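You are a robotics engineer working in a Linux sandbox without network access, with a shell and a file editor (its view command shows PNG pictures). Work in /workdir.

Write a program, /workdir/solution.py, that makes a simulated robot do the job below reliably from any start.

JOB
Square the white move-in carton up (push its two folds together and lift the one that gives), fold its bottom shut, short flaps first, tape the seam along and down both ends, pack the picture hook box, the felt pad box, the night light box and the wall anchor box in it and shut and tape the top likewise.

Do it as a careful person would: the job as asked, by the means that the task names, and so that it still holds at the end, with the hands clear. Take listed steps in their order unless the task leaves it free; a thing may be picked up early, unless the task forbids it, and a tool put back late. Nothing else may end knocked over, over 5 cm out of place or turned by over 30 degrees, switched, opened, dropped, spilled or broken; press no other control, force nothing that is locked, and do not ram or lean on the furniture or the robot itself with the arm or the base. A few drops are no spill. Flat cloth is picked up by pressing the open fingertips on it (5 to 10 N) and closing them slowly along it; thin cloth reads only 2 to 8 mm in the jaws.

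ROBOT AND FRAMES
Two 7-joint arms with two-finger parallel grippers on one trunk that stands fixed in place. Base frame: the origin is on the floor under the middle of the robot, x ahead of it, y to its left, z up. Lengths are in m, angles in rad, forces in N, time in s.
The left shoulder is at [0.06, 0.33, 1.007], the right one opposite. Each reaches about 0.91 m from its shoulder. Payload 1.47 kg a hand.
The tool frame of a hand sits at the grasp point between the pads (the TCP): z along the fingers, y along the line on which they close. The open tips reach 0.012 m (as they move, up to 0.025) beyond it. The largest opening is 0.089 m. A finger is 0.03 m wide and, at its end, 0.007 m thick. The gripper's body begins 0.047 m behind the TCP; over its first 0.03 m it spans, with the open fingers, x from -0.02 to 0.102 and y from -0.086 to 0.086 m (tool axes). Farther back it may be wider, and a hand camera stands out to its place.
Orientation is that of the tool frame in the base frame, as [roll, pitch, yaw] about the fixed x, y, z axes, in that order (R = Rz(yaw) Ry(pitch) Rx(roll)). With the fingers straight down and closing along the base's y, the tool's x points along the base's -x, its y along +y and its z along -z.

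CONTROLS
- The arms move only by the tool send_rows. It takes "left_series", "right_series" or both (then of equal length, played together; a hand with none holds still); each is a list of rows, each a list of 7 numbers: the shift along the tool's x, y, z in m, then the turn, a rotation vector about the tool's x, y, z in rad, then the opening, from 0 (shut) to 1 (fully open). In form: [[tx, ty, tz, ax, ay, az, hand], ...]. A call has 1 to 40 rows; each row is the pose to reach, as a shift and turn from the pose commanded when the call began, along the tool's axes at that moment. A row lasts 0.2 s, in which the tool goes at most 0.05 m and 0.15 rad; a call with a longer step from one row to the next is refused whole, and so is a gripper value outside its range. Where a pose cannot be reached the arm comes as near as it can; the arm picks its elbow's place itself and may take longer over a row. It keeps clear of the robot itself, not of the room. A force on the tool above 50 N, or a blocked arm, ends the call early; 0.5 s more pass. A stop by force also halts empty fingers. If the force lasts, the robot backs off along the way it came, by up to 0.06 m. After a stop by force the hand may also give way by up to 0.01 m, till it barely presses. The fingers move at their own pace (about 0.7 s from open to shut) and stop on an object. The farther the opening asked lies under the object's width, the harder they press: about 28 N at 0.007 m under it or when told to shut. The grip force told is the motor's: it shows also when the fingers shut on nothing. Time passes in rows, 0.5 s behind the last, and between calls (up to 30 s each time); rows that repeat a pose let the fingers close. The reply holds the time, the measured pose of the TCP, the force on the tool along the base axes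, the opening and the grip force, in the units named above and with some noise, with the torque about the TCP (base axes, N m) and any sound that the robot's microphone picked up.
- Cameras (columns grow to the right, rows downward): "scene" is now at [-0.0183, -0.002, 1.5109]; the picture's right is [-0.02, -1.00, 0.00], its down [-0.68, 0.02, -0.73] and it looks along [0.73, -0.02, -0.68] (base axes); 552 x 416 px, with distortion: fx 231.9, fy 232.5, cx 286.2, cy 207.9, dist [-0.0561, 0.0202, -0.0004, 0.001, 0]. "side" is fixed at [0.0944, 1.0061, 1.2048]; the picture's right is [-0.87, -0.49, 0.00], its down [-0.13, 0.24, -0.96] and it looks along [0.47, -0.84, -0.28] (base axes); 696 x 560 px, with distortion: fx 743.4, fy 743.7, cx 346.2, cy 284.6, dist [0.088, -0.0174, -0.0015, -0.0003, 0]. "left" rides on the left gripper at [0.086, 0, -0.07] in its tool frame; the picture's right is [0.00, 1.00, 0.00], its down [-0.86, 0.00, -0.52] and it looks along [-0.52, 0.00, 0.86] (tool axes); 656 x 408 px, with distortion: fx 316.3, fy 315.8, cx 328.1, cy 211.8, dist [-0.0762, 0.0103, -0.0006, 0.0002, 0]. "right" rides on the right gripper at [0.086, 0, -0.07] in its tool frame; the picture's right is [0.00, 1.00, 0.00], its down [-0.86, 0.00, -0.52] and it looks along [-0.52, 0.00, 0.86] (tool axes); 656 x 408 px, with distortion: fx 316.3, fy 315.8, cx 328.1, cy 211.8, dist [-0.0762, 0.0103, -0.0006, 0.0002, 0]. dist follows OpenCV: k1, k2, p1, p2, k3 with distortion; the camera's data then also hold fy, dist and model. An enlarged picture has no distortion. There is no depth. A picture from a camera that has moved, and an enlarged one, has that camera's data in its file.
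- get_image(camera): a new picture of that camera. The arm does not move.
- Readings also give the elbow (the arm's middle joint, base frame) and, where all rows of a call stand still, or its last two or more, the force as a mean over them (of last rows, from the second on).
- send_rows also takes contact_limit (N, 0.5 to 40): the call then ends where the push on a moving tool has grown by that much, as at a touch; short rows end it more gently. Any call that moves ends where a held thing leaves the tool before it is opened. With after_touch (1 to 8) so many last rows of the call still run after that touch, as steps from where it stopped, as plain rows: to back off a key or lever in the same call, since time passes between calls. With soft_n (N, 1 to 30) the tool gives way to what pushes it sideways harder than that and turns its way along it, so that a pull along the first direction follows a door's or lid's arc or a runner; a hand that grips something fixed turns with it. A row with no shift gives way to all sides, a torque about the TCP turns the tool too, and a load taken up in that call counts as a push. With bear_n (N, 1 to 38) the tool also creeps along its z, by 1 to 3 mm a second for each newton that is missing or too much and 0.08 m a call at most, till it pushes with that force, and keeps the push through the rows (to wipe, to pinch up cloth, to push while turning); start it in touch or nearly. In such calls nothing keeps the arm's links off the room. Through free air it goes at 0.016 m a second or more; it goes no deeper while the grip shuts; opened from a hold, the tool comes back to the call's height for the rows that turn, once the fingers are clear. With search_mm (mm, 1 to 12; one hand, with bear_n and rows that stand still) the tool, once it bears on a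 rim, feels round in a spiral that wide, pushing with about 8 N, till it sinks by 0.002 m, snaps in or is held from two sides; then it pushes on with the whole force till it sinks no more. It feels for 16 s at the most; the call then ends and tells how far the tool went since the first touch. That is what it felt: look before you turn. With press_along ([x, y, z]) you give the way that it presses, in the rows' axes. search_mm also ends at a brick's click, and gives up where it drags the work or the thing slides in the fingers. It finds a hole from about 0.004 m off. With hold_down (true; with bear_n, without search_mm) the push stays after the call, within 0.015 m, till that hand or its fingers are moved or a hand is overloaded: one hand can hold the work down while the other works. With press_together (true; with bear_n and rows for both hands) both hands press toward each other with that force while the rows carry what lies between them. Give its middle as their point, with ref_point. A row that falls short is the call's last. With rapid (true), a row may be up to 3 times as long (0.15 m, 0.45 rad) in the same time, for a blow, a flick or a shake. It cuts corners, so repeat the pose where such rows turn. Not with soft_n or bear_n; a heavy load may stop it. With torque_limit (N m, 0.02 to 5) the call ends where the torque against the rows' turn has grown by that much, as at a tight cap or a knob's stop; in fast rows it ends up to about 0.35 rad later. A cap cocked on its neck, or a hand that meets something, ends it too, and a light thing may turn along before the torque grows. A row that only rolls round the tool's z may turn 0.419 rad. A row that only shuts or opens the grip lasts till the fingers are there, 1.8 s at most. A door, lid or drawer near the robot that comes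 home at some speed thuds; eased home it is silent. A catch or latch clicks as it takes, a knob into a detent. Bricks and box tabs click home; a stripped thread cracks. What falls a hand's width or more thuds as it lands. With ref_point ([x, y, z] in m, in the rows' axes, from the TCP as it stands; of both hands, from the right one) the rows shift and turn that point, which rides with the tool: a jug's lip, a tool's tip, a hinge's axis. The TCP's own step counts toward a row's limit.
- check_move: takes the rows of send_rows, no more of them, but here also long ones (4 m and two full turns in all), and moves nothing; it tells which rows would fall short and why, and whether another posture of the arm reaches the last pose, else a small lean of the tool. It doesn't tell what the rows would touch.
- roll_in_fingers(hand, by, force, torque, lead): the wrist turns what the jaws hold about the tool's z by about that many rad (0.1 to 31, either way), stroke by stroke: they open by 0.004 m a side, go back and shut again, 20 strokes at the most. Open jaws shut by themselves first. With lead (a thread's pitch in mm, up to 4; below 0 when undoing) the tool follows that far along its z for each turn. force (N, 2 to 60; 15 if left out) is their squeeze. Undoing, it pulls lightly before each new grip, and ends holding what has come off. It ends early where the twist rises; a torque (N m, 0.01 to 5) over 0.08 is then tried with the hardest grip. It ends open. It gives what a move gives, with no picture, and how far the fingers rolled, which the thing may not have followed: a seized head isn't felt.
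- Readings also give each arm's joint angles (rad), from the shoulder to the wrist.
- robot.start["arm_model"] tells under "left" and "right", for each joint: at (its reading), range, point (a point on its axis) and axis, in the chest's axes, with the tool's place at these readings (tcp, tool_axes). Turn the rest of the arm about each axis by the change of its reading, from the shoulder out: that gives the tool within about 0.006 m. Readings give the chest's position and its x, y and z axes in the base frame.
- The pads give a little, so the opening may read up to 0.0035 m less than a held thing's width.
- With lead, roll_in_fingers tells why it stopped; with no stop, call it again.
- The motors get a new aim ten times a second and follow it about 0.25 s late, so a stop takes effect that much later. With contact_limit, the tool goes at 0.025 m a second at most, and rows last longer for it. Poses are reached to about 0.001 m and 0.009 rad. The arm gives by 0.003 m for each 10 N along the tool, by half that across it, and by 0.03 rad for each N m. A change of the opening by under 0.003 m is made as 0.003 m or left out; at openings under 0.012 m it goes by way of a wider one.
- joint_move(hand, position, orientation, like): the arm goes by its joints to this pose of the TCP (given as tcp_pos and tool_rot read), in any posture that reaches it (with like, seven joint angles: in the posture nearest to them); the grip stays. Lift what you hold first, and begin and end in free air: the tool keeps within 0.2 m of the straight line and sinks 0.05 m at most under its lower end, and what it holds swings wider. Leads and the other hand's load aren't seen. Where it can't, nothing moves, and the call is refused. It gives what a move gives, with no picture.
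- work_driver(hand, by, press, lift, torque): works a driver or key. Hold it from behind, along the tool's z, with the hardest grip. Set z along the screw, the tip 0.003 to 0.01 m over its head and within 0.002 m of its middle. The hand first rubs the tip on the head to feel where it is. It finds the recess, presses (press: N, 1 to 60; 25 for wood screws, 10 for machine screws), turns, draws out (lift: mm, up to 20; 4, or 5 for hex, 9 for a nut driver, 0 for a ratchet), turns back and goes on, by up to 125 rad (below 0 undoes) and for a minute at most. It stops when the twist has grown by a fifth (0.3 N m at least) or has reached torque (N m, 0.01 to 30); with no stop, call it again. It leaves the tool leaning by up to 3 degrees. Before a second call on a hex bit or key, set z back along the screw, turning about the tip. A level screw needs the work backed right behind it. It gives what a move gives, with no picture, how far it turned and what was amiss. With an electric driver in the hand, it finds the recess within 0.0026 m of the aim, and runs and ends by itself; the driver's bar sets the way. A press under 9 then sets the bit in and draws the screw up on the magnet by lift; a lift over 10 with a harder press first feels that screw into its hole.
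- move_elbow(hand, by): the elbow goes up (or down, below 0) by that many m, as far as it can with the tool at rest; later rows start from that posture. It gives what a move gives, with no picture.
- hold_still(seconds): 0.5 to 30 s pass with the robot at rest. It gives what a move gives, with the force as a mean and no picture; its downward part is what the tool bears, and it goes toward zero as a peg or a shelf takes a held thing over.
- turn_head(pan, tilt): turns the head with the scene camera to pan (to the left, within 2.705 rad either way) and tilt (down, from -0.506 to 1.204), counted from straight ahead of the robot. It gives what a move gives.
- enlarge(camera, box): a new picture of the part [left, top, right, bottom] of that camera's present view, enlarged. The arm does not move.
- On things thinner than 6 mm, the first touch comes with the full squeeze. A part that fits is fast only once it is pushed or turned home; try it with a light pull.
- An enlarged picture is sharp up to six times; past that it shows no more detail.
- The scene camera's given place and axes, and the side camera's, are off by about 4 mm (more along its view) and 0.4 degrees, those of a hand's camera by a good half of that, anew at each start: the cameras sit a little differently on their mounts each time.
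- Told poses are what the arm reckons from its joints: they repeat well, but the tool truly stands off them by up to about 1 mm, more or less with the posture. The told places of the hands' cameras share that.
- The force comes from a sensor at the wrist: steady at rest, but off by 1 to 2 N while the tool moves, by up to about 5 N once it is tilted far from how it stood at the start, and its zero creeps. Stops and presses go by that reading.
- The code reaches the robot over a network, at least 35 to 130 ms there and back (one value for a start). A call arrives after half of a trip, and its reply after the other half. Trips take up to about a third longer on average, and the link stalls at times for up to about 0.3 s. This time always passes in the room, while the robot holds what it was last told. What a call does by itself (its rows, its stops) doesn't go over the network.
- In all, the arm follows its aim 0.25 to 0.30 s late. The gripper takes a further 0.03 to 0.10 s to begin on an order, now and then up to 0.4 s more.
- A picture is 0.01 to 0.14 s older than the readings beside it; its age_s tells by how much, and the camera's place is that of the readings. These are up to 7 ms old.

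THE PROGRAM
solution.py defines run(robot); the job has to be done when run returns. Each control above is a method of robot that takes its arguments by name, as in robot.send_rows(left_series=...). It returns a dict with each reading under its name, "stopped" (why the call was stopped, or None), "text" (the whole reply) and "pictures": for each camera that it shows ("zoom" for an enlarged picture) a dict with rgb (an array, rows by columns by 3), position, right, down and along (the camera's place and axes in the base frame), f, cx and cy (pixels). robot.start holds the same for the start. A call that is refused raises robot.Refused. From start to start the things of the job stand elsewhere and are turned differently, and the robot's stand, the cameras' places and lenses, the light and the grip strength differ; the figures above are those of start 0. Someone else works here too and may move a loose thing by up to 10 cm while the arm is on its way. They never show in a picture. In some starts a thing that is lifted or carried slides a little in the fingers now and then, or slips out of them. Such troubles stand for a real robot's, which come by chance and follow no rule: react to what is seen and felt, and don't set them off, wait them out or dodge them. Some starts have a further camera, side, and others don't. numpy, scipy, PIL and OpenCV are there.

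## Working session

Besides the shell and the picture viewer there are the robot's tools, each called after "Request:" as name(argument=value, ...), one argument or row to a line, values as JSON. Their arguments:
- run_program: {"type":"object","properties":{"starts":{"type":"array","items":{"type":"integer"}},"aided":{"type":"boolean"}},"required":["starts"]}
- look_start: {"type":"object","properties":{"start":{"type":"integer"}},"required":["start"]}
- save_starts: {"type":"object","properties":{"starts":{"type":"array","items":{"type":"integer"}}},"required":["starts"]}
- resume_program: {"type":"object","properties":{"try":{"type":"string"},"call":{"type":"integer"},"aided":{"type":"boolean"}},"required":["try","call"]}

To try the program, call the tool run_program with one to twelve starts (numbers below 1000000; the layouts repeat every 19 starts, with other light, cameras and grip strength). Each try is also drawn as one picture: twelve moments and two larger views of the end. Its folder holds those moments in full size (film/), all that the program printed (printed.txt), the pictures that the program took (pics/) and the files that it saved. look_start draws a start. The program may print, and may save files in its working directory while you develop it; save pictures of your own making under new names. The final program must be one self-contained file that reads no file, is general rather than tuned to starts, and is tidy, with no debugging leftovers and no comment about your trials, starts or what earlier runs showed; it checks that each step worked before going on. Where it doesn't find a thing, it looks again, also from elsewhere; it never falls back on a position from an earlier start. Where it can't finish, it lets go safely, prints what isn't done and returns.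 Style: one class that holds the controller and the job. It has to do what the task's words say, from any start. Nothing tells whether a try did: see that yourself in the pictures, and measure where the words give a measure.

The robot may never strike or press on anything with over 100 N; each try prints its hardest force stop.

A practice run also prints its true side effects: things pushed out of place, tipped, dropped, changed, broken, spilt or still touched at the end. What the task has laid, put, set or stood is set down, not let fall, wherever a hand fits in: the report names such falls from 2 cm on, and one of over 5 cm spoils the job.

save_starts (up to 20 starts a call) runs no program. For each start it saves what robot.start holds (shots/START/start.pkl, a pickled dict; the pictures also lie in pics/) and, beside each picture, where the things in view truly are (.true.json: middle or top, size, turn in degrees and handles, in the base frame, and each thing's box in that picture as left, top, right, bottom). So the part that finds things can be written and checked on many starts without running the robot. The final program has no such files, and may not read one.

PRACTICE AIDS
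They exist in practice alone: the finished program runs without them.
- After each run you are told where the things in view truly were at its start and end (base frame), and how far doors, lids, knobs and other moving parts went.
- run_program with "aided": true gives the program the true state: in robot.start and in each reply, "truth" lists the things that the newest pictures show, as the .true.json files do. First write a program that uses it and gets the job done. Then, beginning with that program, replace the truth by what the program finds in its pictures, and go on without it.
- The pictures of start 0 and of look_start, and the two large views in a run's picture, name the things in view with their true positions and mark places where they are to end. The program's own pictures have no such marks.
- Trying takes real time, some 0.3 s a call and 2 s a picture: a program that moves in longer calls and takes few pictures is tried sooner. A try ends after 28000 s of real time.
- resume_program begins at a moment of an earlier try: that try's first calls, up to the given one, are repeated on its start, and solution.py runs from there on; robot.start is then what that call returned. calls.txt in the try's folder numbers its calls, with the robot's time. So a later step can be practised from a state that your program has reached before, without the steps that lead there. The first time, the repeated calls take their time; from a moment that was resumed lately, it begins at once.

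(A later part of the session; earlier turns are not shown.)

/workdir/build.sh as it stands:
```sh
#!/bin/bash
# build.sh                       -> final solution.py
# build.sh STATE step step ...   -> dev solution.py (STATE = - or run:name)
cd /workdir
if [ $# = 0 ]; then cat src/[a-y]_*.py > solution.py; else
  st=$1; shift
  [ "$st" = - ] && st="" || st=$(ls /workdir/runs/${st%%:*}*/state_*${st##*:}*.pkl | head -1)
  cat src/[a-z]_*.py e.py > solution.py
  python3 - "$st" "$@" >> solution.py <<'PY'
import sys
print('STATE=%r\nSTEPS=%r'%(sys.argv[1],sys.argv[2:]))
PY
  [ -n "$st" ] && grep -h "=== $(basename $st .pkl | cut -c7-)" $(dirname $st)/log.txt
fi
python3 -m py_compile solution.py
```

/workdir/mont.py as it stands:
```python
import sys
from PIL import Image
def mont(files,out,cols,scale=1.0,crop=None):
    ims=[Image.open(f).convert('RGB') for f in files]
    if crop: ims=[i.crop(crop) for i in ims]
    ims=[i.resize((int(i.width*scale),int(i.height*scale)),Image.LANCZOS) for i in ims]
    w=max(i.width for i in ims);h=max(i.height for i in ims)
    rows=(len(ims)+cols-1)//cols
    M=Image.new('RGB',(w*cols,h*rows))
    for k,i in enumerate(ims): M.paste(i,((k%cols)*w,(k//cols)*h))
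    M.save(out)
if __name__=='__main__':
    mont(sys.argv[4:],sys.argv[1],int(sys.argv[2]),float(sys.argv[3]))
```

View /workdir/v/a.png

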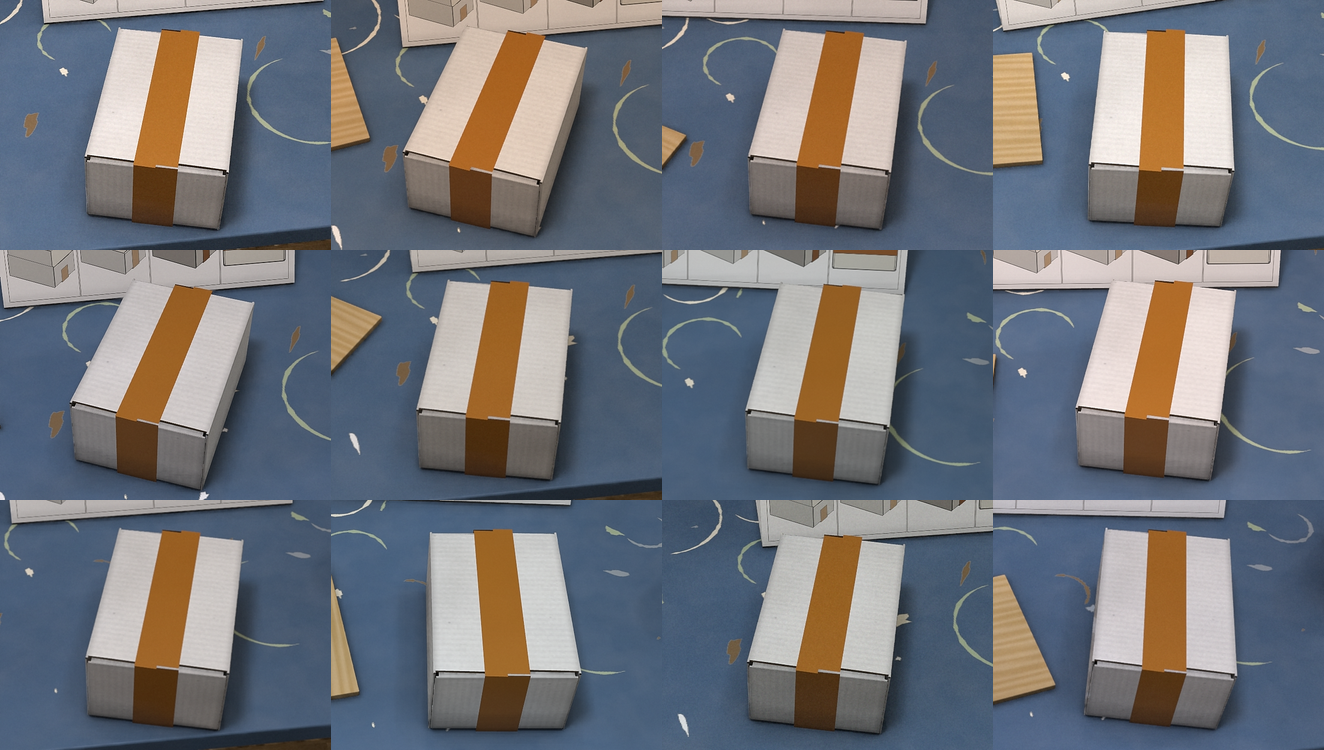

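View /workdir/runs/106_start180/film.png

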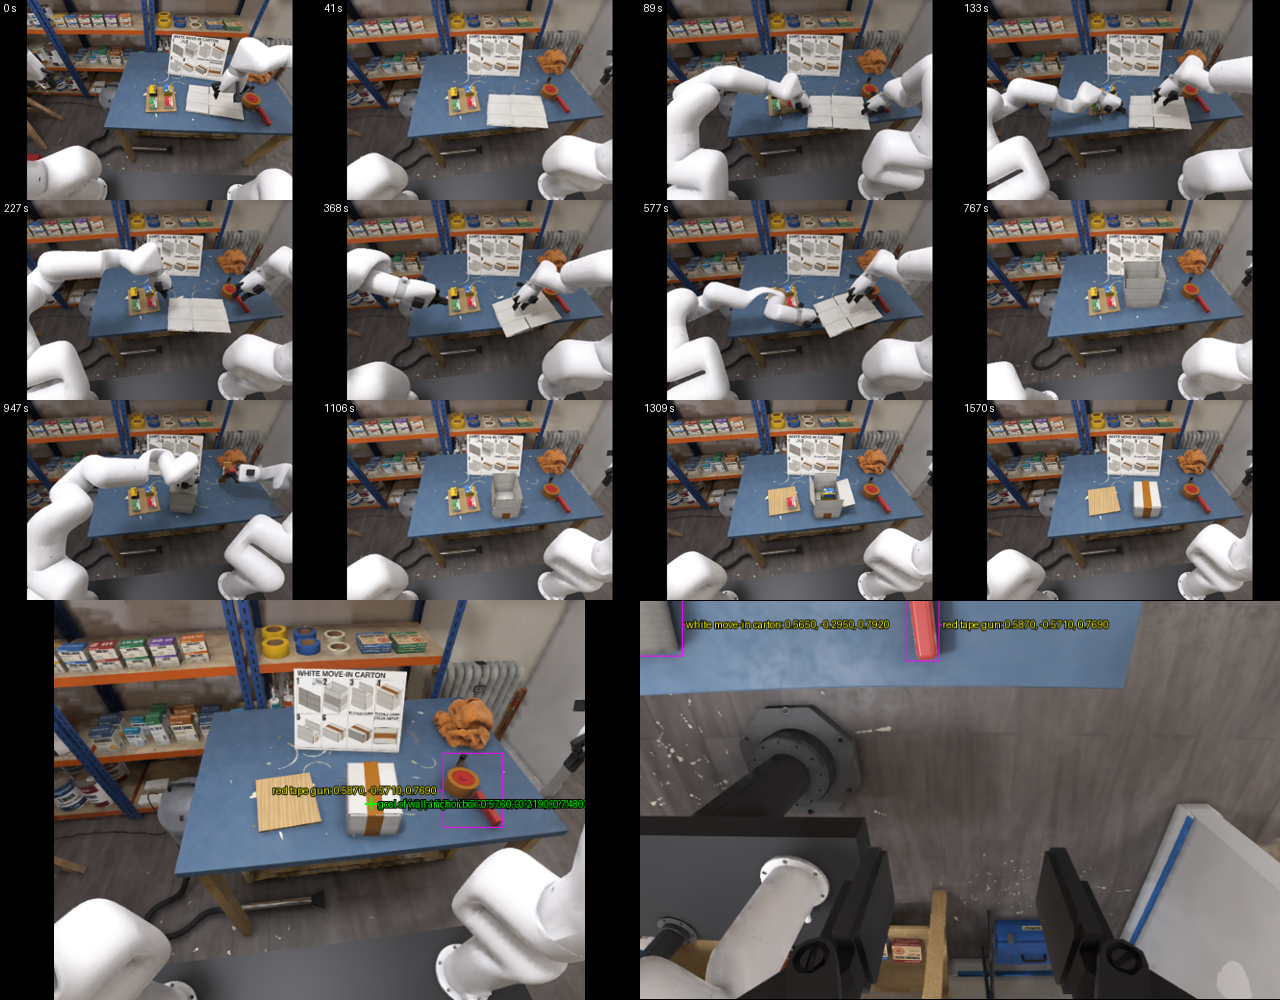

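```bash
cd /workdir && p=runs/106_start180/pics; fs=""; for n in 010 019 022 034 036 048 052 080 102 121 122 124 134 137 163 164 183 200 221 247 265 282 305 342; do fs="$fs $p/${n}_zoom.png"; done; python3 mont.py v/a.png 6 0.45 $fs; sed -n 1,125p runs/106_start180/calls.txt | tr '\n' ';' | sed 's/ s send_rows//g'; cat src/z_dev.py
```

```text
1 5.2;2 7.7;3 8.9 s joint_move;4 11.0 s joint_move;5 12.2 s turn_head;6 12.3 s get_image;7 12.6 s enlarge;8 13.1 s enlarge;9 16.6;10 16.7 s get_image;11 20.7;12 20.8 s enlarge;13 20.9 s enlarge;14 21.7 s enlarge;15 21.9 s get_image;16 22.0 s enlarge;17 22.5 s enlarge;18 26.4;19 26.5 s enlarge;20 27.8;21 29.8;22 30.6;23 31.7;24 32.5;25 35.5;26 36.6;27 40.9;28 41.0 s enlarge;29 45.6;30 45.7 s enlarge;31 47.1;32 49.0;33 49.8;34 50.6;35 51.5;36 52.5;37 53.6;38 58.0;39 58.1 s enlarge;40 63.4;41 64.7;42 64.8 s enlarge;43 67.3;44 69.1;45 70.0;46 72.6;47 73.4;48 75.6;49 79.8;50 80.6;51 81.4;52 82.2;53 83.2;54 84.3;55 85.3;56 89.3;57 90.3;58 92.0;59 93.0;60 94.8;61 98.0;62 103.2;63 105.5;64 105.5 s enlarge;65 111.2;66 112.7;67 114.5;68 116.4;69 117.2;70 120.0;71 120.9;72 124.9;73 128.5;74 132.7;75 138.0;76 140.1;77 152.7 s hold_still;78 156.5;79 158.0;80 158.1 s enlarge;81 162.1;82 163.8;83 165.7;84 166.5;85 169.2;86 170.1;87 174.3;88 177.9;89 182.2;90 187.5;91 189.6;92 202.2 s hold_still;93 206.0;94 207.4;95 207.5 s enlarge;96 208.0 s enlarge;97 210.9;98 211.0 s enlarge;99 212.3;100 214.2;101 215.0;102 215.8;103 217.1;104 218.1;105 222.3;106 223.6 s joint_move;107 223.7 s enlarge;108 227.4;109 227.4 s enlarge;110 229.1;111 231.1;112 231.9;113 234.7;114 235.5;115 237.8;116 241.4;117 242.2;118 243.0;119 243.8;120 244.9;121 246.4;122 248.3;123 249.5;124 251.1;125 252.1;

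import pickle, json, time, traceback, os
from PIL import Image
np.set_printoptions(precision=4, suppress=True, linewidth=220)
LOG = open('log.txt', 'w')
def log(*a): LOG.write(' '.join(map(str, a)) + '\n'); LOG.flush()
def P(p): return '(%.4f,%.4f,%.1f)' % tuple(p) if p is not None else None
_fit = fit_edges
FITS = []
def fit_edges(picture, edges, guess, shift, turn):
    t = time.time(); r = _fit(picture, edges, guess, shift, turn)
    im = np.ascontiguousarray(picture['rgb']).copy()
    for a, b in edges:
        for k in np.linspace(0, 1, max(2, int(np.linalg.norm(b - a) / 0.008))):
            u = project(picture, placed(r[0], a + (b - a) * k)); cv2.circle(im, (int(u[0] * 16), int(u[1] * 16)), 14, (255, 0, 255), -1, cv2.LINE_AA, 4)
    FITS.append(1); Image.fromarray(im).save('fit_%03d.png' % len(FITS))
    log('  fit', len(FITS), P(guess), '->', P(r[0]), 'seen %.2f' % r[1], '%.1fs' % (time.time() - t))
    return r
class Dev(CartonJob):
    def __init__(s, robot):
        s.lastf = {h: 0 for h in HANDS}; s.n = 0; s.T = {}; s.said = {}
        super().__init__(robot); s.truth(robot.start)
    def truth(s, r):
        s.cur = {t['name'].replace('white move-in carton', 'C').strip(): t for t in r.get('truth') or []}
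        s.T.update(s.cur)
    def state(s):
        o = []
        for n, t in sorted(s.cur.items()):
            if 'now' in t:
                if n.endswith(('back wall', 'right wall')): continue
                k = ''.join(w[0] if w != 'back' else 'k' for w in n.split()[1:]); v = '%d' % round(t['now'])
            elif 'gun' in n and s.held['right']:
                p = s.pose('right'); A = np.diag([1, -1, -1]) @ s.first_hold.axes @ p.axes.T; c = A @ (np.array(t['centre']) - p.at); h = A @ (np.array(t['centre']) - t['handles'][0])
                k = 'inhand'; v = '%d,%d,%d/%d' % (*np.round(c * 500) * 2, round(math.degrees(math.atan2(h[2], h[0]))))
            elif 'centre' in t: k = n.split()[-2 if 'box' in n else -1][:4]; v = '%s/%d/%d' % (','.join('%.3f' % x for x in t['centre']), t.get('yaw', 0), t.get('tilt', 0))
            else: continue
            if s.said.get(k, '0') != v: o.append(k + '=' + v); s.said[k] = v
        return ' '.join(o)
    def call(s, control, **a):
        r = super().call(control, **a); s.n += 1; s.truth(r)
        if 'left_tcp_pos' in r and control not in ('enlarge', 'get_image'):
            hs = [h for h in HANDS if h + '_series' in a or a.get('hand') == h or np.linalg.norm(s.force(h) - s.lastf[h]) > 2.5]
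            for h in hs: s.lastf[h] = s.force(h)
            extra = [l[:150] for l in r['text'].split('\n') if not l.startswith(('clock', 'left_', 'right_', 'chest', 'head', 'left joints', 'right joints', 'stops so far'))]
            extra = ['TOUCH' if 'as much as was asked' in e else e for e in extra]
            if control == 'joint_move': extra.append('JOINTMOVE')
            for h in hs:
                q = r[h + '_joint angles']
                if abs(q[4]) > 1.9 or q[5] < 0.45 or os.environ.get('Q') or getattr(s, 'showq', 0): extra.append('Q' + h[0].upper() + ','.join('%.1f' % x for x in q))
            log(s.n, *['%s%s F%s%s' % (h[0].upper(), ','.join('%.3f' % x for x in r[h + '_tcp_pos']), ','.join('%.1f' % x for x in s.force(h)), ' w%.4f' % r[h + '_width'] if r[h + '_finger_force'] > 3 and r[h + '_width'] > 0.001 else '') for h in hs], *extra, '|', s.state())
        else:
            st = s.state()
            if st: log(s.n, control, '|', st)
        return r
    def withdraw(s):
        log('  where', *[l.split(', in ')[-1] + ':' + l.split('line ')[1].split(',')[0] for l in traceback.format_exc().split('\n') if 'File' in l]); s.save('trouble%d' % s.n); super().withdraw()
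    def correct_sight(s, seen, true):
        super().correct_sight(seen, true); log('  sight', true - seen, s.sight_error)
    def err(s, place):
        t = s.cur.get('C'); lw = s.T.get('C left wall', {}).get('now', 90); err = ''
        if t and t.get('tilt', 0) > 80 and 'centre' in t:
            yaw = wrap(t['yaw'], 180); up = t['centre'][2] < 0.83; off = heading(t['yaw'] + (-lw if up else lw)) * 0.075
            c = np.array(t['centre']) + off; a, b = local(Place(c[0], c[1], yaw), point(place)); err = 'ERR %.0f,%.0f,%.1f' % (a * 1000, b * 1000, wrap(place.yaw - yaw, 180))
        return 'lw=%d ' % lw + err
    def find_shape(s, shapes):
        name = super().find_shape(shapes); log('  found', str(name).replace('None', '-').replace(' ', ''), P(s.carton), s.err(s.carton)); return name
    def glimpse(s, shape, shift, turn):
        r = super().glimpse(shape, shift, turn)
        if turn: log('  note glimpse', P(r), s.err(r) if r else '')
        return r
    def stays_put(s):
        r = super().stays_put()
        if not r: log('  note MOVED?')
        return r
    def find_slip(s):
        r = super().find_slip()
        if s.held['right']: log('  note slip', np.round((r - s.first_slip) * [1000, 57.3], 1))
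        else: log('  note pitch %.0f grip %.1f' % (math.degrees(math.acos(min(1, -s.first_hold.axes[2, 2]))), s.reply['right_finger_force']))
        return r
    def find_fallen_gun(s):
        r = super().find_fallen_gun(); g = s.T.get('red tape gun'); log('  note fallen', r[0], P(r[1]), g and (g['centre'], g.get('yaw'), g.get('tilt'), 'handle off %s' % np.round(1000 * (np.array(g['handles'][0]) - joined(joined(lying_pose(r[1]), resting(*r[0])), Pose(np.array([-0.129, -0.0255, 0.769]), np.eye(3))).at)))); return r
    def fit_box(s, *a):
        r = super().fit_box(*a); s.lastbox = r[0]; return r
    def note(s, *a): log('  note', *a)
    def best_spot(s, wish, yaws, zones, foot, poses, swept=None, butt=None):
        r = super().best_spot(wish, yaws, zones, foot, poses, swept, butt)
        if butt is not None: log('  note butt %.3f' % np.linalg.norm(placed(r, butt) - SHOULDERS['right']))
        log('  spot', P(wish), '->', P(r), 'room %.3f foot %.3f reach' % (s.room(placed(r, zones)[None])[0], placed(r, foot)[:, 0].min() - s.table_edge), np.round([spare_reach(h, p) for h, p in poses(r)], 3))
        im = np.repeat(np.clip(128 + s.clearance * 1500, 0, 255).astype(np.uint8)[..., None], 3, 2); im[s.clearance < 0] = (200, 0, 0)
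        for q in ((placed(r, zones)[:, :2] - MAP_CORNER) / MAP_CELL).astype(int): im[q[0], q[1]] = (0, 0, 255)
        im[int((s.table_edge - MAP_CORNER[0]) / MAP_CELL)] = (0, 255, 0)
        Image.fromarray(im[::-1, ::-1]).save('spot_%03d.png' % s.n)
        return r
    def save(s, name):
        d = {k: v for k, v in s.__dict__.items() if k != 'robot' and not callable(v)}
        pickle.dump(json.loads('{}') or freeze(d), open('state_%s.pkl' % name, 'wb')); log('=== %s call %d t=%.0f carton %s' % (name, s.n, s.reply['clock'], P(s.carton)), *[h[0].upper() + ','.join('%.1f' % q for q in s.reply[h + '_joint angles']) for h in HANDS])
    def load(s, path):
        s.__dict__.update(thaw(pickle.load(open(path, 'rb')))); s.reply = dict(s.reply, **{k: v for k, v in s.robot.start.items() if k.startswith(('left_', 'right_'))}); s.said = {}
    def snap(s, at, radius=0.25): s.look_at(np.array(at, float), radius)
def freeze(o):
    if o is GUN: return {'__gun': 1}
    if isinstance(o, (Pose, Place, Box, Shape)): return {'__nt': type(o).__name__, 'v': [freeze(x) for x in o]}
    if isinstance(o, dict): return {k: freeze(v) for k, v in o.items()}
    if isinstance(o, (list, tuple)): return type(o)(freeze(x) for x in o)
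    return o
def thaw(o):
    if isinstance(o, dict) and '__gun' in o: return GUN
    if isinstance(o, dict): return globals()[o['__nt']](*[thaw(x) for x in o['v']]) if '__nt' in o else {k: thaw(v) for k, v in o.items()}
    if isinstance(o, (list, tuple)): return type(o)(thaw(x) for x in o)
    return o
def print(*a): log('!!', *a)
def run(robot):
    j = Dev(robot)
    if STATE: j.load(STATE)
    todo = [s for _, steps in j.stages() for s in steps]
    steps = []
    for s in STEPS:
        m = re.fullmatch(r'(\d*):(\d*)(!?)', s)
        steps += [(i, todo[i], m.group(3)) for i in range(int(m.group(1) or 0), int(m.group(2) or len(todo)))] if m else [(None, s, '!')]
    try:
        for k, (i, step, once) in enumerate(steps):
            if i is None:
                j.save('x%d' % k); exec(step if '(' in step else 'j.%s()' % step, dict(globals(), j=j))
            else:
                j.save('s%02d' % i); step() if once else j.attempt(step)
        j.save('end')
    except Exception:
        log(*[l.strip()[-70:] for l in traceback.format_exc().split('\n')[1:] if 'File' in l][2:], traceback.format_exc().split('\n')[-2]); j.save('fail')
        if j.carton: j.snap(point(j.carton, z=0.85), 0.35)
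```

View /workdir/v/a.png

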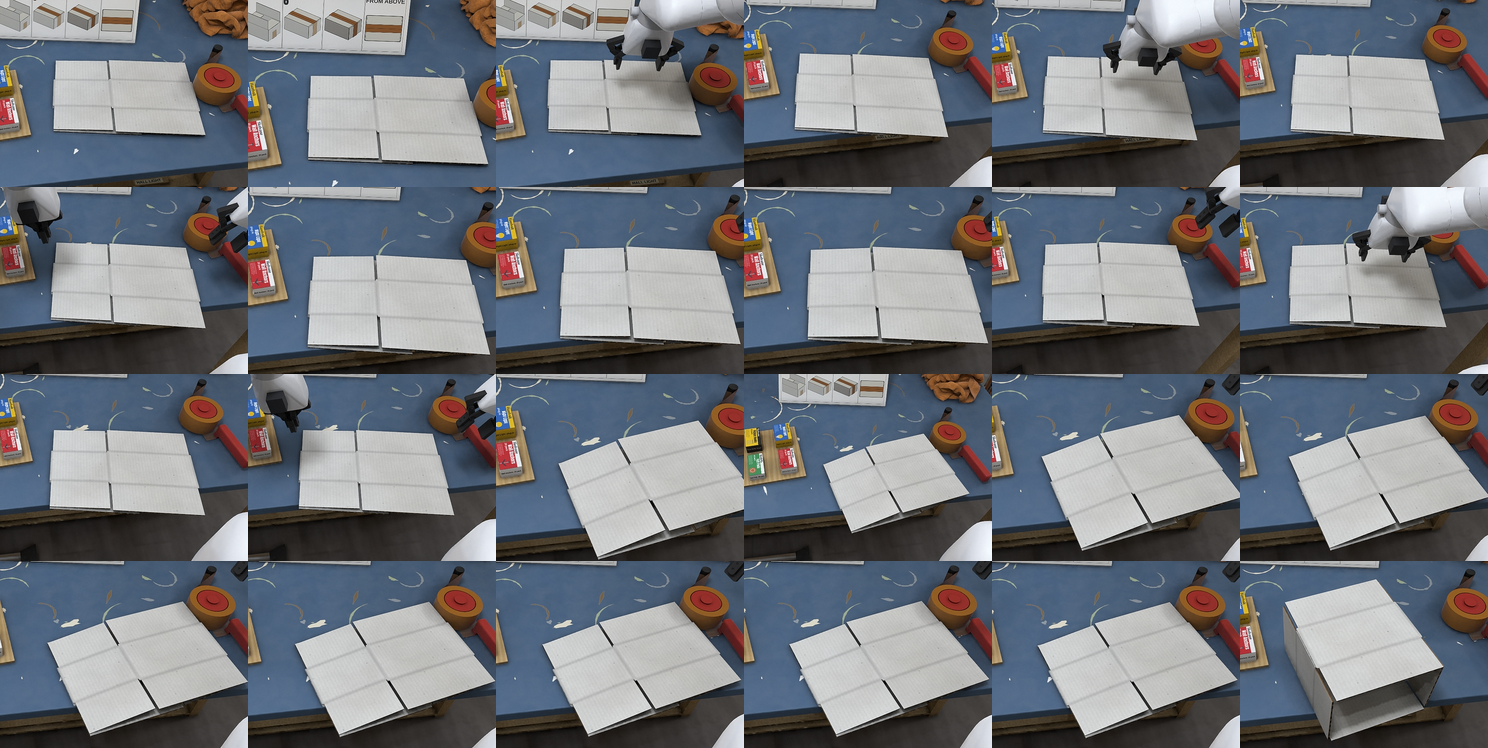

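```bash
cd /workdir && ./build.sh - '0:2' && echo ok; grep -h "fold does not give\|does not stay square" runs/*/printed.txt runs/*/log.txt 2>/dev/null | sort | uniq -c; grep -l "fold does not give\|does not stay square" runs/*/printed.txt runs/*/log.txt
```

```text
ok
      1 !! Trouble: the carton does not stay square
      4 !! Trouble: the fold does not give
      1 File "solution.py", line 935, in square_up File "solution.py", line 971, in lift_fold <run_path>.Trouble: the fold does not give
      2 Trouble: the carton does not stay square
      1 Trouble: the fold does not give
runs/106_start180/printed.txt
runs/071_start4/log.txt
runs/099_start146/log.txt
```

Request:
run_program(
  starts=[180],
  aided=true,
)

```text
start 180: the program ran to its end; ended at 118 s after 58 calls; force stops 0; side effects: none; picture: runs/107_start180/film.png
truly, at the start (base frame, m): picture hook box middle [0.69, 0.113, 0.766], turned -175.0 degrees; white move-in carton inside top [0.601, -0.226, 0.818], turned -100.0 degrees; felt pad box middle [0.575, 0.103, 0.763], turned -175.0 degrees; night light box middle [0.699, 0.013, 0.768], turned -175.0 degrees; wall anchor box middle [0.583, 0.003, 0.765], turned -175.0 degrees; white move-in carton back bottom flap middle [0.532, -0.366, 0.751], turned to 0.0 degrees (shut 90.0, open 0.0); white move-in carton front bottom flap middle [0.557, -0.219, 0.742], turned to 0.0 degrees (shut 90.0, open 0.0); white move-in carton left bottom flap middle [0.567, -0.185, 0.748], turned to 0.0 degrees (shut 90.0, open 0.0); white move-in carton right bottom flap middle [0.53, -0.402, 0.744], turned to -0.0 degrees (shut 90.0, open 0.0); white move-in carton back wall middle [0.62, -0.381, 0.751], turned to 178.0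 degrees (shut 90.0, open 0.0); white move-in carton left wall middle [0.651, -0.199, 0.748], turned to 2.0 degrees (shut 90.0, open 0.0); white move-in carton right wall middle [0.614, -0.416, 0.744], turned to 2.0 degrees (shut 90.0, open 0.0); white move-in carton back top flap middle [0.707, -0.396, 0.751], turned to 0.0 degrees (shut 90.0, open 0.0); white move-in carton front top flap middle [0.733, -0.248, 0.742], turned to 0.0 degrees (shut 90.0, open 0.0); white move-in carton left top flap middle [0.735, -0.213, 0.748], turned to 0.0 degrees (shut 90.0, open 0.0); red tape gun middle [0.586, -0.562, 0.769], turned 7.0 degrees
truly, at the end (base frame, m): white move-in carton middle [0.517, -0.216, 0.742], turned -103.0 degrees; picture hook box middle [0.69, 0.113, 0.766], turned -175.0 degrees; white move-in carton inside top [0.474, -0.207, 0.818], turned -103.0 degrees; felt pad box middle [0.575, 0.103, 0.763], turned -175.0 degrees; night light box middle [0.699, 0.013, 0.768], turned -175.0 degrees; wall anchor box middle [0.585, 0.007, 0.765], turned -177.0 degrees; white move-in carton right wall middle [0.493, -0.322, 0.819], turned to 92.6 degrees (shut 90.0, open 0.0); white move-in carton right bottom flap middle [0.411, -0.303, 0.819], turned to -0.0 degrees (shut 90.0, open 0.0); white move-in carton right top flap middle [0.576, -0.341, 0.819], turned to -0.0 degrees (shut 90.0, open 0.0); white move-in carton back wall middle [0.519, -0.21, 0.895], turned to 87.4 degrees (shut 90.0, open 0.0); white move-in carton back bottom flap middle [0.432, -0.19, 0.895], turned to 0.0 degrees (shut 90.0, open 0.0); white move-in carton back top flap middle [0.606, -0.229, 0.895], turned to 0.0 degrees (shut 90.0, open 0.0); spares board middle [0.637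, 0.058, 0.744], turned -175.0 degrees; red tape gun middle [0.586, -0.562, 0.769], turned 7.0 degrees; white move-in carton left wall middle [0.543, -0.104, 0.819], turned to 92.6 degrees (shut 90.0, open 0.0); white move-in carton left bottom flap middle [0.46, -0.085, 0.819], turned to 0.0 degrees (shut 90.0, open 0.0)
truly, parts that move: white move-in carton back bottom flap turns from 90 (shut) to 0 (open) degrees: 0 at the start, 0 to 0 on the way, 0 at the end; white move-in carton front bottom flap turns from 90 (shut) to 0 (open) degrees: 0 at the start, 0 to 0 on the way, 0 at the end; white move-in carton left bottom flap turns from 90 (shut) to 0 (open) degrees: 0 at the start, 0 to 0 on the way, 0 at the end; white move-in carton right bottom flap turns from 90 (shut) to 0 (open) degrees: -0 at the start, -0 to -0 on the way, -0 at the end; white move-in carton back wall turns from 90 (shut) to 0 (open) degrees: 178 at the start, 45 to 178 on the way, 87.4 at the end; white move-in carton left wall turns from 90 (shut) to 0 (open) degrees: 2 at the start, 2 to 135 on the way, 92.6 at the end; white move-in carton right wall turns from 90 (shut) to 0 (open) degrees: 2 at the start, 2 to 135 on the way, 92.6 at the end; white move-in carton back top flap turns from 90 (shut) to 0 (open) degrees: 0 at the start, 0 to 0 on the way, 0 at the end
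```

```bash
cd /workdir && cp v/final_106.py solution.py; cut -c1-220 runs/107_start180/log.txt; echo ======; grep -n -B22 -A12 "fold does not give" runs/099_start146/log.txt | cut -c1-200 | head -70
```

```text
=== s00 call 0 t=0 carton None L-0.5,-0.3,-0.0,2.0,-0.0,1.4,2.6 R1.3,-0.5,-1.0,2.2,-0.4,1.2,-2.6
1 L0.384,0.616,1.081 F0.1,0.0,-0.7 R0.400,-0.542,1.059 F0.1,-0.1,0.0 | pad=0.575,0.103,0.763/-175/0 ligh=0.699,0.013,0.768/-175/0 hook=0.690,0.113,0.766/-175/0 gun=0.586,-0.562,0.769/7/0 anch=0.583,0.003,0.765/-175/0
2 L0.380,0.640,1.079 F-0.1,-0.3,-0.1 R0.380,-0.640,1.081 F0.1,-0.2,0.0 | 
3 L0.380,0.640,1.080 F0.0,-0.3,-0.4 JOINTMOVE | 
4 R0.380,-0.640,1.080 F0.0,0.2,0.1 JOINTMOVE | 
5 | 
7 enlarge | C=0.645,-0.234,0.742/-100/0
  fit 1 (0.6220,-0.3000,-100.0) -> (0.6235,-0.3030,-97.9) seen 0.97 0.2s
  fit 2 (0.6235,-0.3030,-97.9) -> (0.6205,-0.3020,-100.2) seen 0.95 0.2s
9 R0.570,-0.301,0.981 F-0.2,0.1,0.1 | lw=2
  fit 3 (0.6205,-0.3020,-100.2) -> (0.6297,-0.3042,-99.9) seen 0.52 0.2s
  fit 4 (0.6205,-0.3020,-100.2) -> (0.6297,-0.3064,-99.7) seen 0.52 0.2s
  fit 5 (0.6205,-0.3020,-100.2) -> (0.6323,-0.3086,-99.6) seen 0.80 0.2s
  fit 6 (0.6205,-0.3020,-100.2) -> (0.6310,-0.3112,-99.7) seen 0.91 0.2s
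  fit 7 (0.6205,-0.3020,-100.2) -> (0.6306,-0.3112,-99.9) seen 0.91 0.2s
  fit 8 (0.6205,-0.3020,-100.2) -> (0.6310,-0.3138,-99.9) seen 0.82 0.2s
  fit 9 (0.6205,-0.3020,-100.2) -> (0.6310,-0.3160,-99.5) seen 0.64 0.2s
  fit 10 (0.6205,-0.3020,-100.2) -> (0.6310,-0.3173,-99.9) seen 0.58 0.2s
  fit 11 (0.6205,-0.3020,-100.2) -> (0.6314,-0.3199,-99.7) seen 0.53 0.2s
11 R0.380,-0.639,1.081 F0.0,0.2,0.2 | 
  fit 12 (0.6205,-0.3020,-100.2) -> (0.6205,-0.3020,-100.2) seen 0.95 0.2s
  sight [ 0.0105 -0.0092  0.    ] [ 0.0019 -0.0026  0.0027 -0.0038 -0.0043 -0.0016]
  fit 13 (0.6260,-0.5560,0.0) -> (0.6219,-0.5526,8.0) seen 1.00 0.2s
=== s01 call 15 t=24 carton (0.6310,-0.3112,-99.7) L-0.7,-0.1,-0.1,1.8,-0.0,1.4,-0.8 R-0.7,-0.1,-0.1,1.8,-0.0,1.4,-0.8
  fit 14 (0.6310,-0.3112,-99.7) -> (0.6340,-0.3097,-99.2) seen 0.96 0.2s
  fit 15 (0.6310,-0.3112,-99.7) -> (0.6125,-0.3022,-103.9) seen 0.50 0.2s
  fit 16 (0.6310,-0.3112,-99.7) -> (0.6300,-0.3137,-99.4) seen 0.48 0.2s
  fit 17 (0.6310,-0.3112,-99.7) -> (0.6295,-0.3097,-101.0) seen 0.37 0.2s
  fit 18 (0.6310,-0.3112,-99.7) -> (0.6400,-0.3117,-98.0) seen 0.36 0.2s
  fit 19 (0.6310,-0.3112,-99.7) -> (0.6400,-0.3117,-98.0) seen 0.36 0.2s
  fit 20 (0.6310,-0.3112,-99.7) -> (0.6395,-0.3147,-100.1) seen 0.39 0.2s
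  fit 21 (0.6310,-0.3112,-99.7) -> (0.6410,-0.3147,-99.7) seen 0.44 0.2s
  fit 22 (0.6310,-0.3112,-99.7) -> (0.6385,-0.3272,-100.1) seen 0.39 0.2s
  fit 23 (0.6310,-0.3112,-99.7) -> (0.6330,-0.3312,-100.2) seen 0.35 0.2s
  found 2 (0.6340,-0.3097,-99.2) lw=2 
  fit 24 (0.6340,-0.3097,-99.2) -> (0.6340,-0.3116,-99.6) seen 1.00 0.2s
  spot (0.6340,-0.3116,-99.6) -> (0.5040,-0.2816,-99.6) room 0.014 foot 0.036 reach [0.143 0.235 0.233 0.232 0.14  0.069]
18 R0.628,-0.335,0.861 F0.0,0.3,0.0 | 
  fit 25 (0.6340,-0.3116,-99.6) -> (0.6340,-0.3116,-99.6) seen 0.99 0.2s
20 R0.628,-0.334,0.776 F-0.1,0.0,-0.1 | 
21 R0.628,-0.334,0.766 F0.3,0.4,-0.3 TOUCH | C=0.645,-0.233,0.742/-100/0
22 R0.628,-0.334,0.766 F2.4,0.5,-4.7 | 
23 R0.628,-0.334,0.766 F3.4,0.5,-6.8 | 
24 R0.501,-0.305,0.766 F-2.3,0.9,-5.5 QR-0.2,0.2,0.3,2.5,-0.3,0.3,0.5 | C=0.542,-0.210,0.742/-102/0
25 R0.498,-0.304,0.783 F0.0,0.3,0.3 QR-0.3,0.2,0.3,2.5,-0.2,0.3,0.4 | C=0.541,-0.209,0.742/-102/0
26 R0.380,-0.641,1.079 F0.3,0.3,0.4 | 
  fit 26 (0.5040,-0.2816,-99.6) -> (0.5265,-0.2878,-102.2) seen 1.00 0.2s
  spot (0.5265,-0.2878,-102.2) -> (0.4965,-0.2878,-102.2) room 0.016 foot 0.024 reach [0.134 0.22  0.223 0.223 0.13  0.059]
28 R0.520,-0.313,0.860 F0.1,0.2,0.1 | 
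  fit 27 (0.5265,-0.2878,-102.2) -> (0.5265,-0.2872,-102.0) seen 0.93 0.2s
30 R0.520,-0.312,0.775 F0.4,0.3,0.0 QR-0.2,0.3,0.2,2.4,-0.3,0.4,0.5 | 
31 R0.520,-0.312,0.767 F-0.4,0.1,-0.2 TOUCH QR-0.2,0.3,0.2,2.4,-0.3,0.3,0.5 | 
32 R0.520,-0.312,0.766 F2.0,0.2,-6.0 QR-0.2,0.3,0.2,2.4,-0.3,0.3,0.5 | 
33 R0.492,-0.313,0.766 F-2.3,-0.5,-4.3 QR-0.2,0.2,0.2,2.5,-0.3,0.3,0.5 | C=0.518,-0.210,0.742/-103/0
34 R0.490,-0.313,0.784 F0.0,-0.1,0.2 QR-0.2,0.2,0.3,2.5,-0.2,0.3,0.4 | C=0.517,-0.210,0.742/-103/0
35 R0.380,-0.640,1.079 F-0.2,0.0,0.3 | 
  fit 28 (0.4965,-0.2878,-102.0) -> (0.5015,-0.2884,-102.6) seen 1.00 0.2s
  spot (0.5015,-0.2884,-102.6) -> (0.4915,-0.2884,-102.6) room 0.020 foot 0.019 reach [0.136 0.214 0.218 0.218 0.132 0.054]
37 L0.517,-0.018,0.970 F-0.1,0.6,-0.1 R0.437,-0.477,0.969 F-0.2,0.0,0.3 | boar=0.637,0.058,0.744/-175/0
38 L0.529,-0.078,0.935 F-0.2,0.7,0.5 R0.442,-0.462,0.948 F-0.4,0.0,0.3 | 
  fit 29 (0.5015,-0.2884,-102.6) -> (0.5021,-0.2884,-102.6) seen 1.00 0.2s
40 L0.529,-0.077,0.773 F0.0,0.7,0.7 R0.441,-0.462,0.786 F-0.3,0.1,0.1 | 
41 L0.529,-0.077,0.765 F0.0,-0.2,-0.2 TOUCH | 
42 L0.529,-0.077,0.768 F-0.4,-0.1,0.0 | 
43 R0.442,-0.462,0.771 F0.3,-0.3,-0.6 TOUCH | 
44 R0.442,-0.462,0.774 F0.4,-0.2,0.2 | 
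45 L0.527,-0.093,0.765 F-1.3,-7.5,-2.3 R0.446,-0.447,0.779 F1.7,7.8,0.6 w0.0515 | C=0.518,-0.215,0.742/-103/0
46 L0.528,-0.091,0.765 F-2.3,-8.9,-2.1 R0.450,-0.429,0.844 F1.8,6.6,-1.4 w0.0512 | C=0.518,-0.214,0.742/-103/0 lw=28
47 L0.528,-0.091,0.765 F-2.7,-8.7,-1.9 R0.452,-0.423,0.854 F2.8,8.9,-3.5 w0.0515 | lw=33
48 L0.528,-0.091,0.765 F-2.2,-9.6,-2.0 R0.453,-0.417,0.863 F3.3,10.3,-4.9 w0.0518 | C=0.519,-0.214,0.742/-103/0 lw=37
49 L0.528,-0.090,0.765 F-2.6,-10.1,-2.3 R0.455,-0.409,0.873 F5.1,11.7,-7.3 w0.0525 | lw=42
50 L0.528,-0.090,0.765 F-2.1,-11.4,-3.1 R0.458,-0.400,0.881 F6.3,12.6,-10.4 w0.0525 | lw=47
51 L0.529,-0.089,0.766 F-2.1,-12.5,-3.7 R0.460,-0.391,0.890 F7.9,13.0,-13.5 w0.0528 | lw=51
52 L0.530,-0.070,0.798 F-1.0,-1.7,1.9 R0.484,-0.277,0.904 F0.5,0.8,-4.7 | C=0.516,-0.220,0.744/-103/1 lw=106 anch=0.585,0.007,0.765/-177/0
53 L0.570,0.108,0.982 F-0.5,0.3,-0.1 R0.495,-0.227,0.874 F-0.3,0.5,-1.1 | C=0.516,-0.218,0.742/-103/0 lw=130
54 L0.582,0.163,1.039 F-0.6,0.1,0.0 R0.498,-0.219,0.865 F1.8,2.5,-5.8 | C=0.517,-0.217,0.742/-103/0 lw=135
55 | C=0.518,-0.216,0.742/-103/0
56 R0.474,-0.318,0.957 F0.4,-0.6,0.3 | C=0.517,-0.216,0.742/-103/0 lw=93
57 R0.448,-0.435,1.017 F0.3,-0.1,0.5 | 
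  fit 30 (0.5015,-0.2884,-102.6) -> (0.4990,-0.2804,-104.2) seen 0.44 0.1s
  fit 31 (0.5015,-0.2884,-102.6) -> (0.4810,-0.2759,-103.3) seen 0.42 0.1s
  fit 32 (0.5015,-0.2884,-102.6) -> (0.5060,-0.2779,-102.1) seen 0.47 0.1s
  fit 33 (0.5015,-0.2884,-102.6) -> (0.5015,-0.2819,-103.9) seen 0.38 0.1s
  fit 34 (0.5015,-0.2884,-102.6) -> (0.5200,-0.2854,-103.0) seen 0.27 0.1s
  fit 35 (0.5015,-0.2884,-102.6) -> (0.5140,-0.2829,-99.1) seen 0.39 0.1s
  fit 36 (0.5015,-0.2884,-102.6) -> (0.5080,-0.2704,-102.5) seen 0.58 0.1s
  fit 37 (0.5015,-0.2884,-102.6) -> (0.5035,-0.2899,-102.8) seen 0.93 0.1s
  fit 38 (0.5015,-0.2884,-102.6) -> (0.4995,-0.3064,-102.6) seen 0.79 0.1s
  fit 39 (0.5015,-0.2884,-102.6) -> (0.5005,-0.2974,-104.4) seen 0.37 0.1s
  found 90 (0.5035,-0.2899,-102.8) lw=92 
=== end call 58 t=118 carton (0.5035,-0.2899,-102.8) L-1.0,0.7,1.3,1.7,0.2,1.2,-0.0 R-0.3,-0.2,-0.2,2.1,0.3,1.3,-0.3
======
45-26 R0.530,-0.313,0.783 F-0.1,-0.1,0.3 QR-0.3,0.3,0.4,2.4,-0.3,0.4,0.2 | C=0.542,-0.208,0.742/-92/0
46-27 R0.378,-0.638,1.081 F-0.1,0.1,0.4 | 
47-28 R0.381,-0.640,1.080 F0.0,-0.3,0.3 | 
48-  fit 26 (0.5319,-0.2883,-90.8) -> (0.5426,-0.2839,-91.6) seen 0.98 0.1s
49-  spot (0.5426,-0.2839,-91.6) -> (0.5426,-0.2839,-91.6) room 0.018 foot 0.040 reach [0.142 0.214 0.241 0.248 0.147 0.122]
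50-30 L0.516,-0.012,0.969 F0.1,-0.1,0.6 R0.506,-0.481,0.969 F-0.1,0.0,0.3 | boar=0.637,0.058,0.744/179/0
51-31 L0.528,-0.071,0.935 F0.2,-0.6,0.1 R0.517,-0.466,0.949 F-0.2,-0.1,0.4 | 
52-  fit 27 (0.5426,-0.2839,-91.6) -> (0.5432,-0.2833,-91.4) seen 1.00 0.1s
53-33 L0.528,-0.072,0.773 F0.6,-0.3,0.0 R0.516,-0.468,0.787 F0.0,-0.1,0.5 | 
54-34 L0.528,-0.071,0.765 F-0.6,0.1,-0.2 TOUCH | 
55-35 L0.528,-0.071,0.767 F-0.2,-0.2,0.0 | 
56-36 R0.517,-0.468,0.772 F-0.2,-0.3,-0.8 TOUCH | 
57-37 R0.517,-0.468,0.775 F-0.3,-0.1,0.1 | 
58-38 L0.530,-0.087,0.764 F-0.7,-7.2,-2.4 R0.518,-0.451,0.780 F-0.2,7.7,0.3 w0.0515 | C=0.544,-0.209,0.742/-92/0
59-39 L0.531,-0.086,0.764 F-1.2,-9.0,-2.5 R0.518,-0.432,0.846 F-0.3,6.3,-1.2 | C=0.544,-0.208,0.742/-92/0 lw=29
60-40 L0.531,-0.086,0.764 F-0.8,-8.8,-2.5 R0.519,-0.426,0.855 F-0.6,7.9,-2.5 w0.0515 | C=0.544,-0.209,0.742/-92/0 lw=33
61-41 L0.531,-0.086,0.764 F-0.4,-9.5,-2.8 R0.519,-0.420,0.864 F0.1,9.6,-3.9 w0.0515 | lw=37
62-42 L0.531,-0.086,0.764 F0.1,-10.1,-3.0 R0.520,-0.412,0.873 F1.1,11.1,-6.5 w0.0520 | C=0.545,-0.209,0.742/-92/0 lw=42
63-43 L0.531,-0.085,0.765 F0.5,-11.5,-3.8 R0.520,-0.403,0.882 F1.8,12.3,-9.1 w0.0525 | lw=47
64-44 L0.531,-0.085,0.765 F1.1,-13.0,-5.0 R0.521,-0.394,0.890 F2.3,13.2,-11.7 w0.0525 | lw=51
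65-45 L0.531,-0.084,0.765 F1.3,-14.1,-5.4 R0.522,-0.383,0.898 F4.7,14.1,-16.0 w0.0527 | lw=56
66-46 L0.528,-0.071,0.764 F-0.5,-0.1,0.1 R0.517,-0.466,0.779 F-0.2,-0.1,-0.1 | C=0.543,-0.208,0.742/-92/0 lw=5
67:!! Trouble: the fold does not give
68-  where attempt:1851 square_up:1094 lift_fold:1131
69-=== trouble46 call 46 t=75 carton (0.5426,-0.2839,-91.6) L0.2,0.8,0.6,1.8,-0.3,0.6,0.8 R-0.5,0.4,0.1,2.1,0.4,0.8,-0.7
70-47 R0.517,-0.466,0.779 F-0.2,0.0,-0.2 | 
71-48 R0.517,-0.466,0.839 F-0.3,-0.1,0.2 | 
72-49 L0.528,-0.072,0.766 F0.0,0.5,-2.8 | 
73-50 L0.529,-0.072,0.825 F-0.7,0.2,0.1 | 
74-51 R0.379,-0.639,1.080 F-0.1,0.0,0.0 | 
75-52 L0.424,0.433,1.074 F-1.0,-0.1,-0.2 | 
76-53 L0.381,0.641,1.080 F-0.8,0.1,-0.1 | 
77-  fit 28 (0.5426,-0.2839,-91.6) -> (0.5501,-0.2879,-91.5) seen 0.93 0.1s
78-  fit 29 (0.5426,-0.2839,-91.6) -> (0.5221,-0.2834,-90.8) seen 0.65 0.1s
79-  fit 30 (0.5426,-0.2839,-91.6) -> (0.5251,-0.2834,-89.4) seen 0.49 0.1s
```

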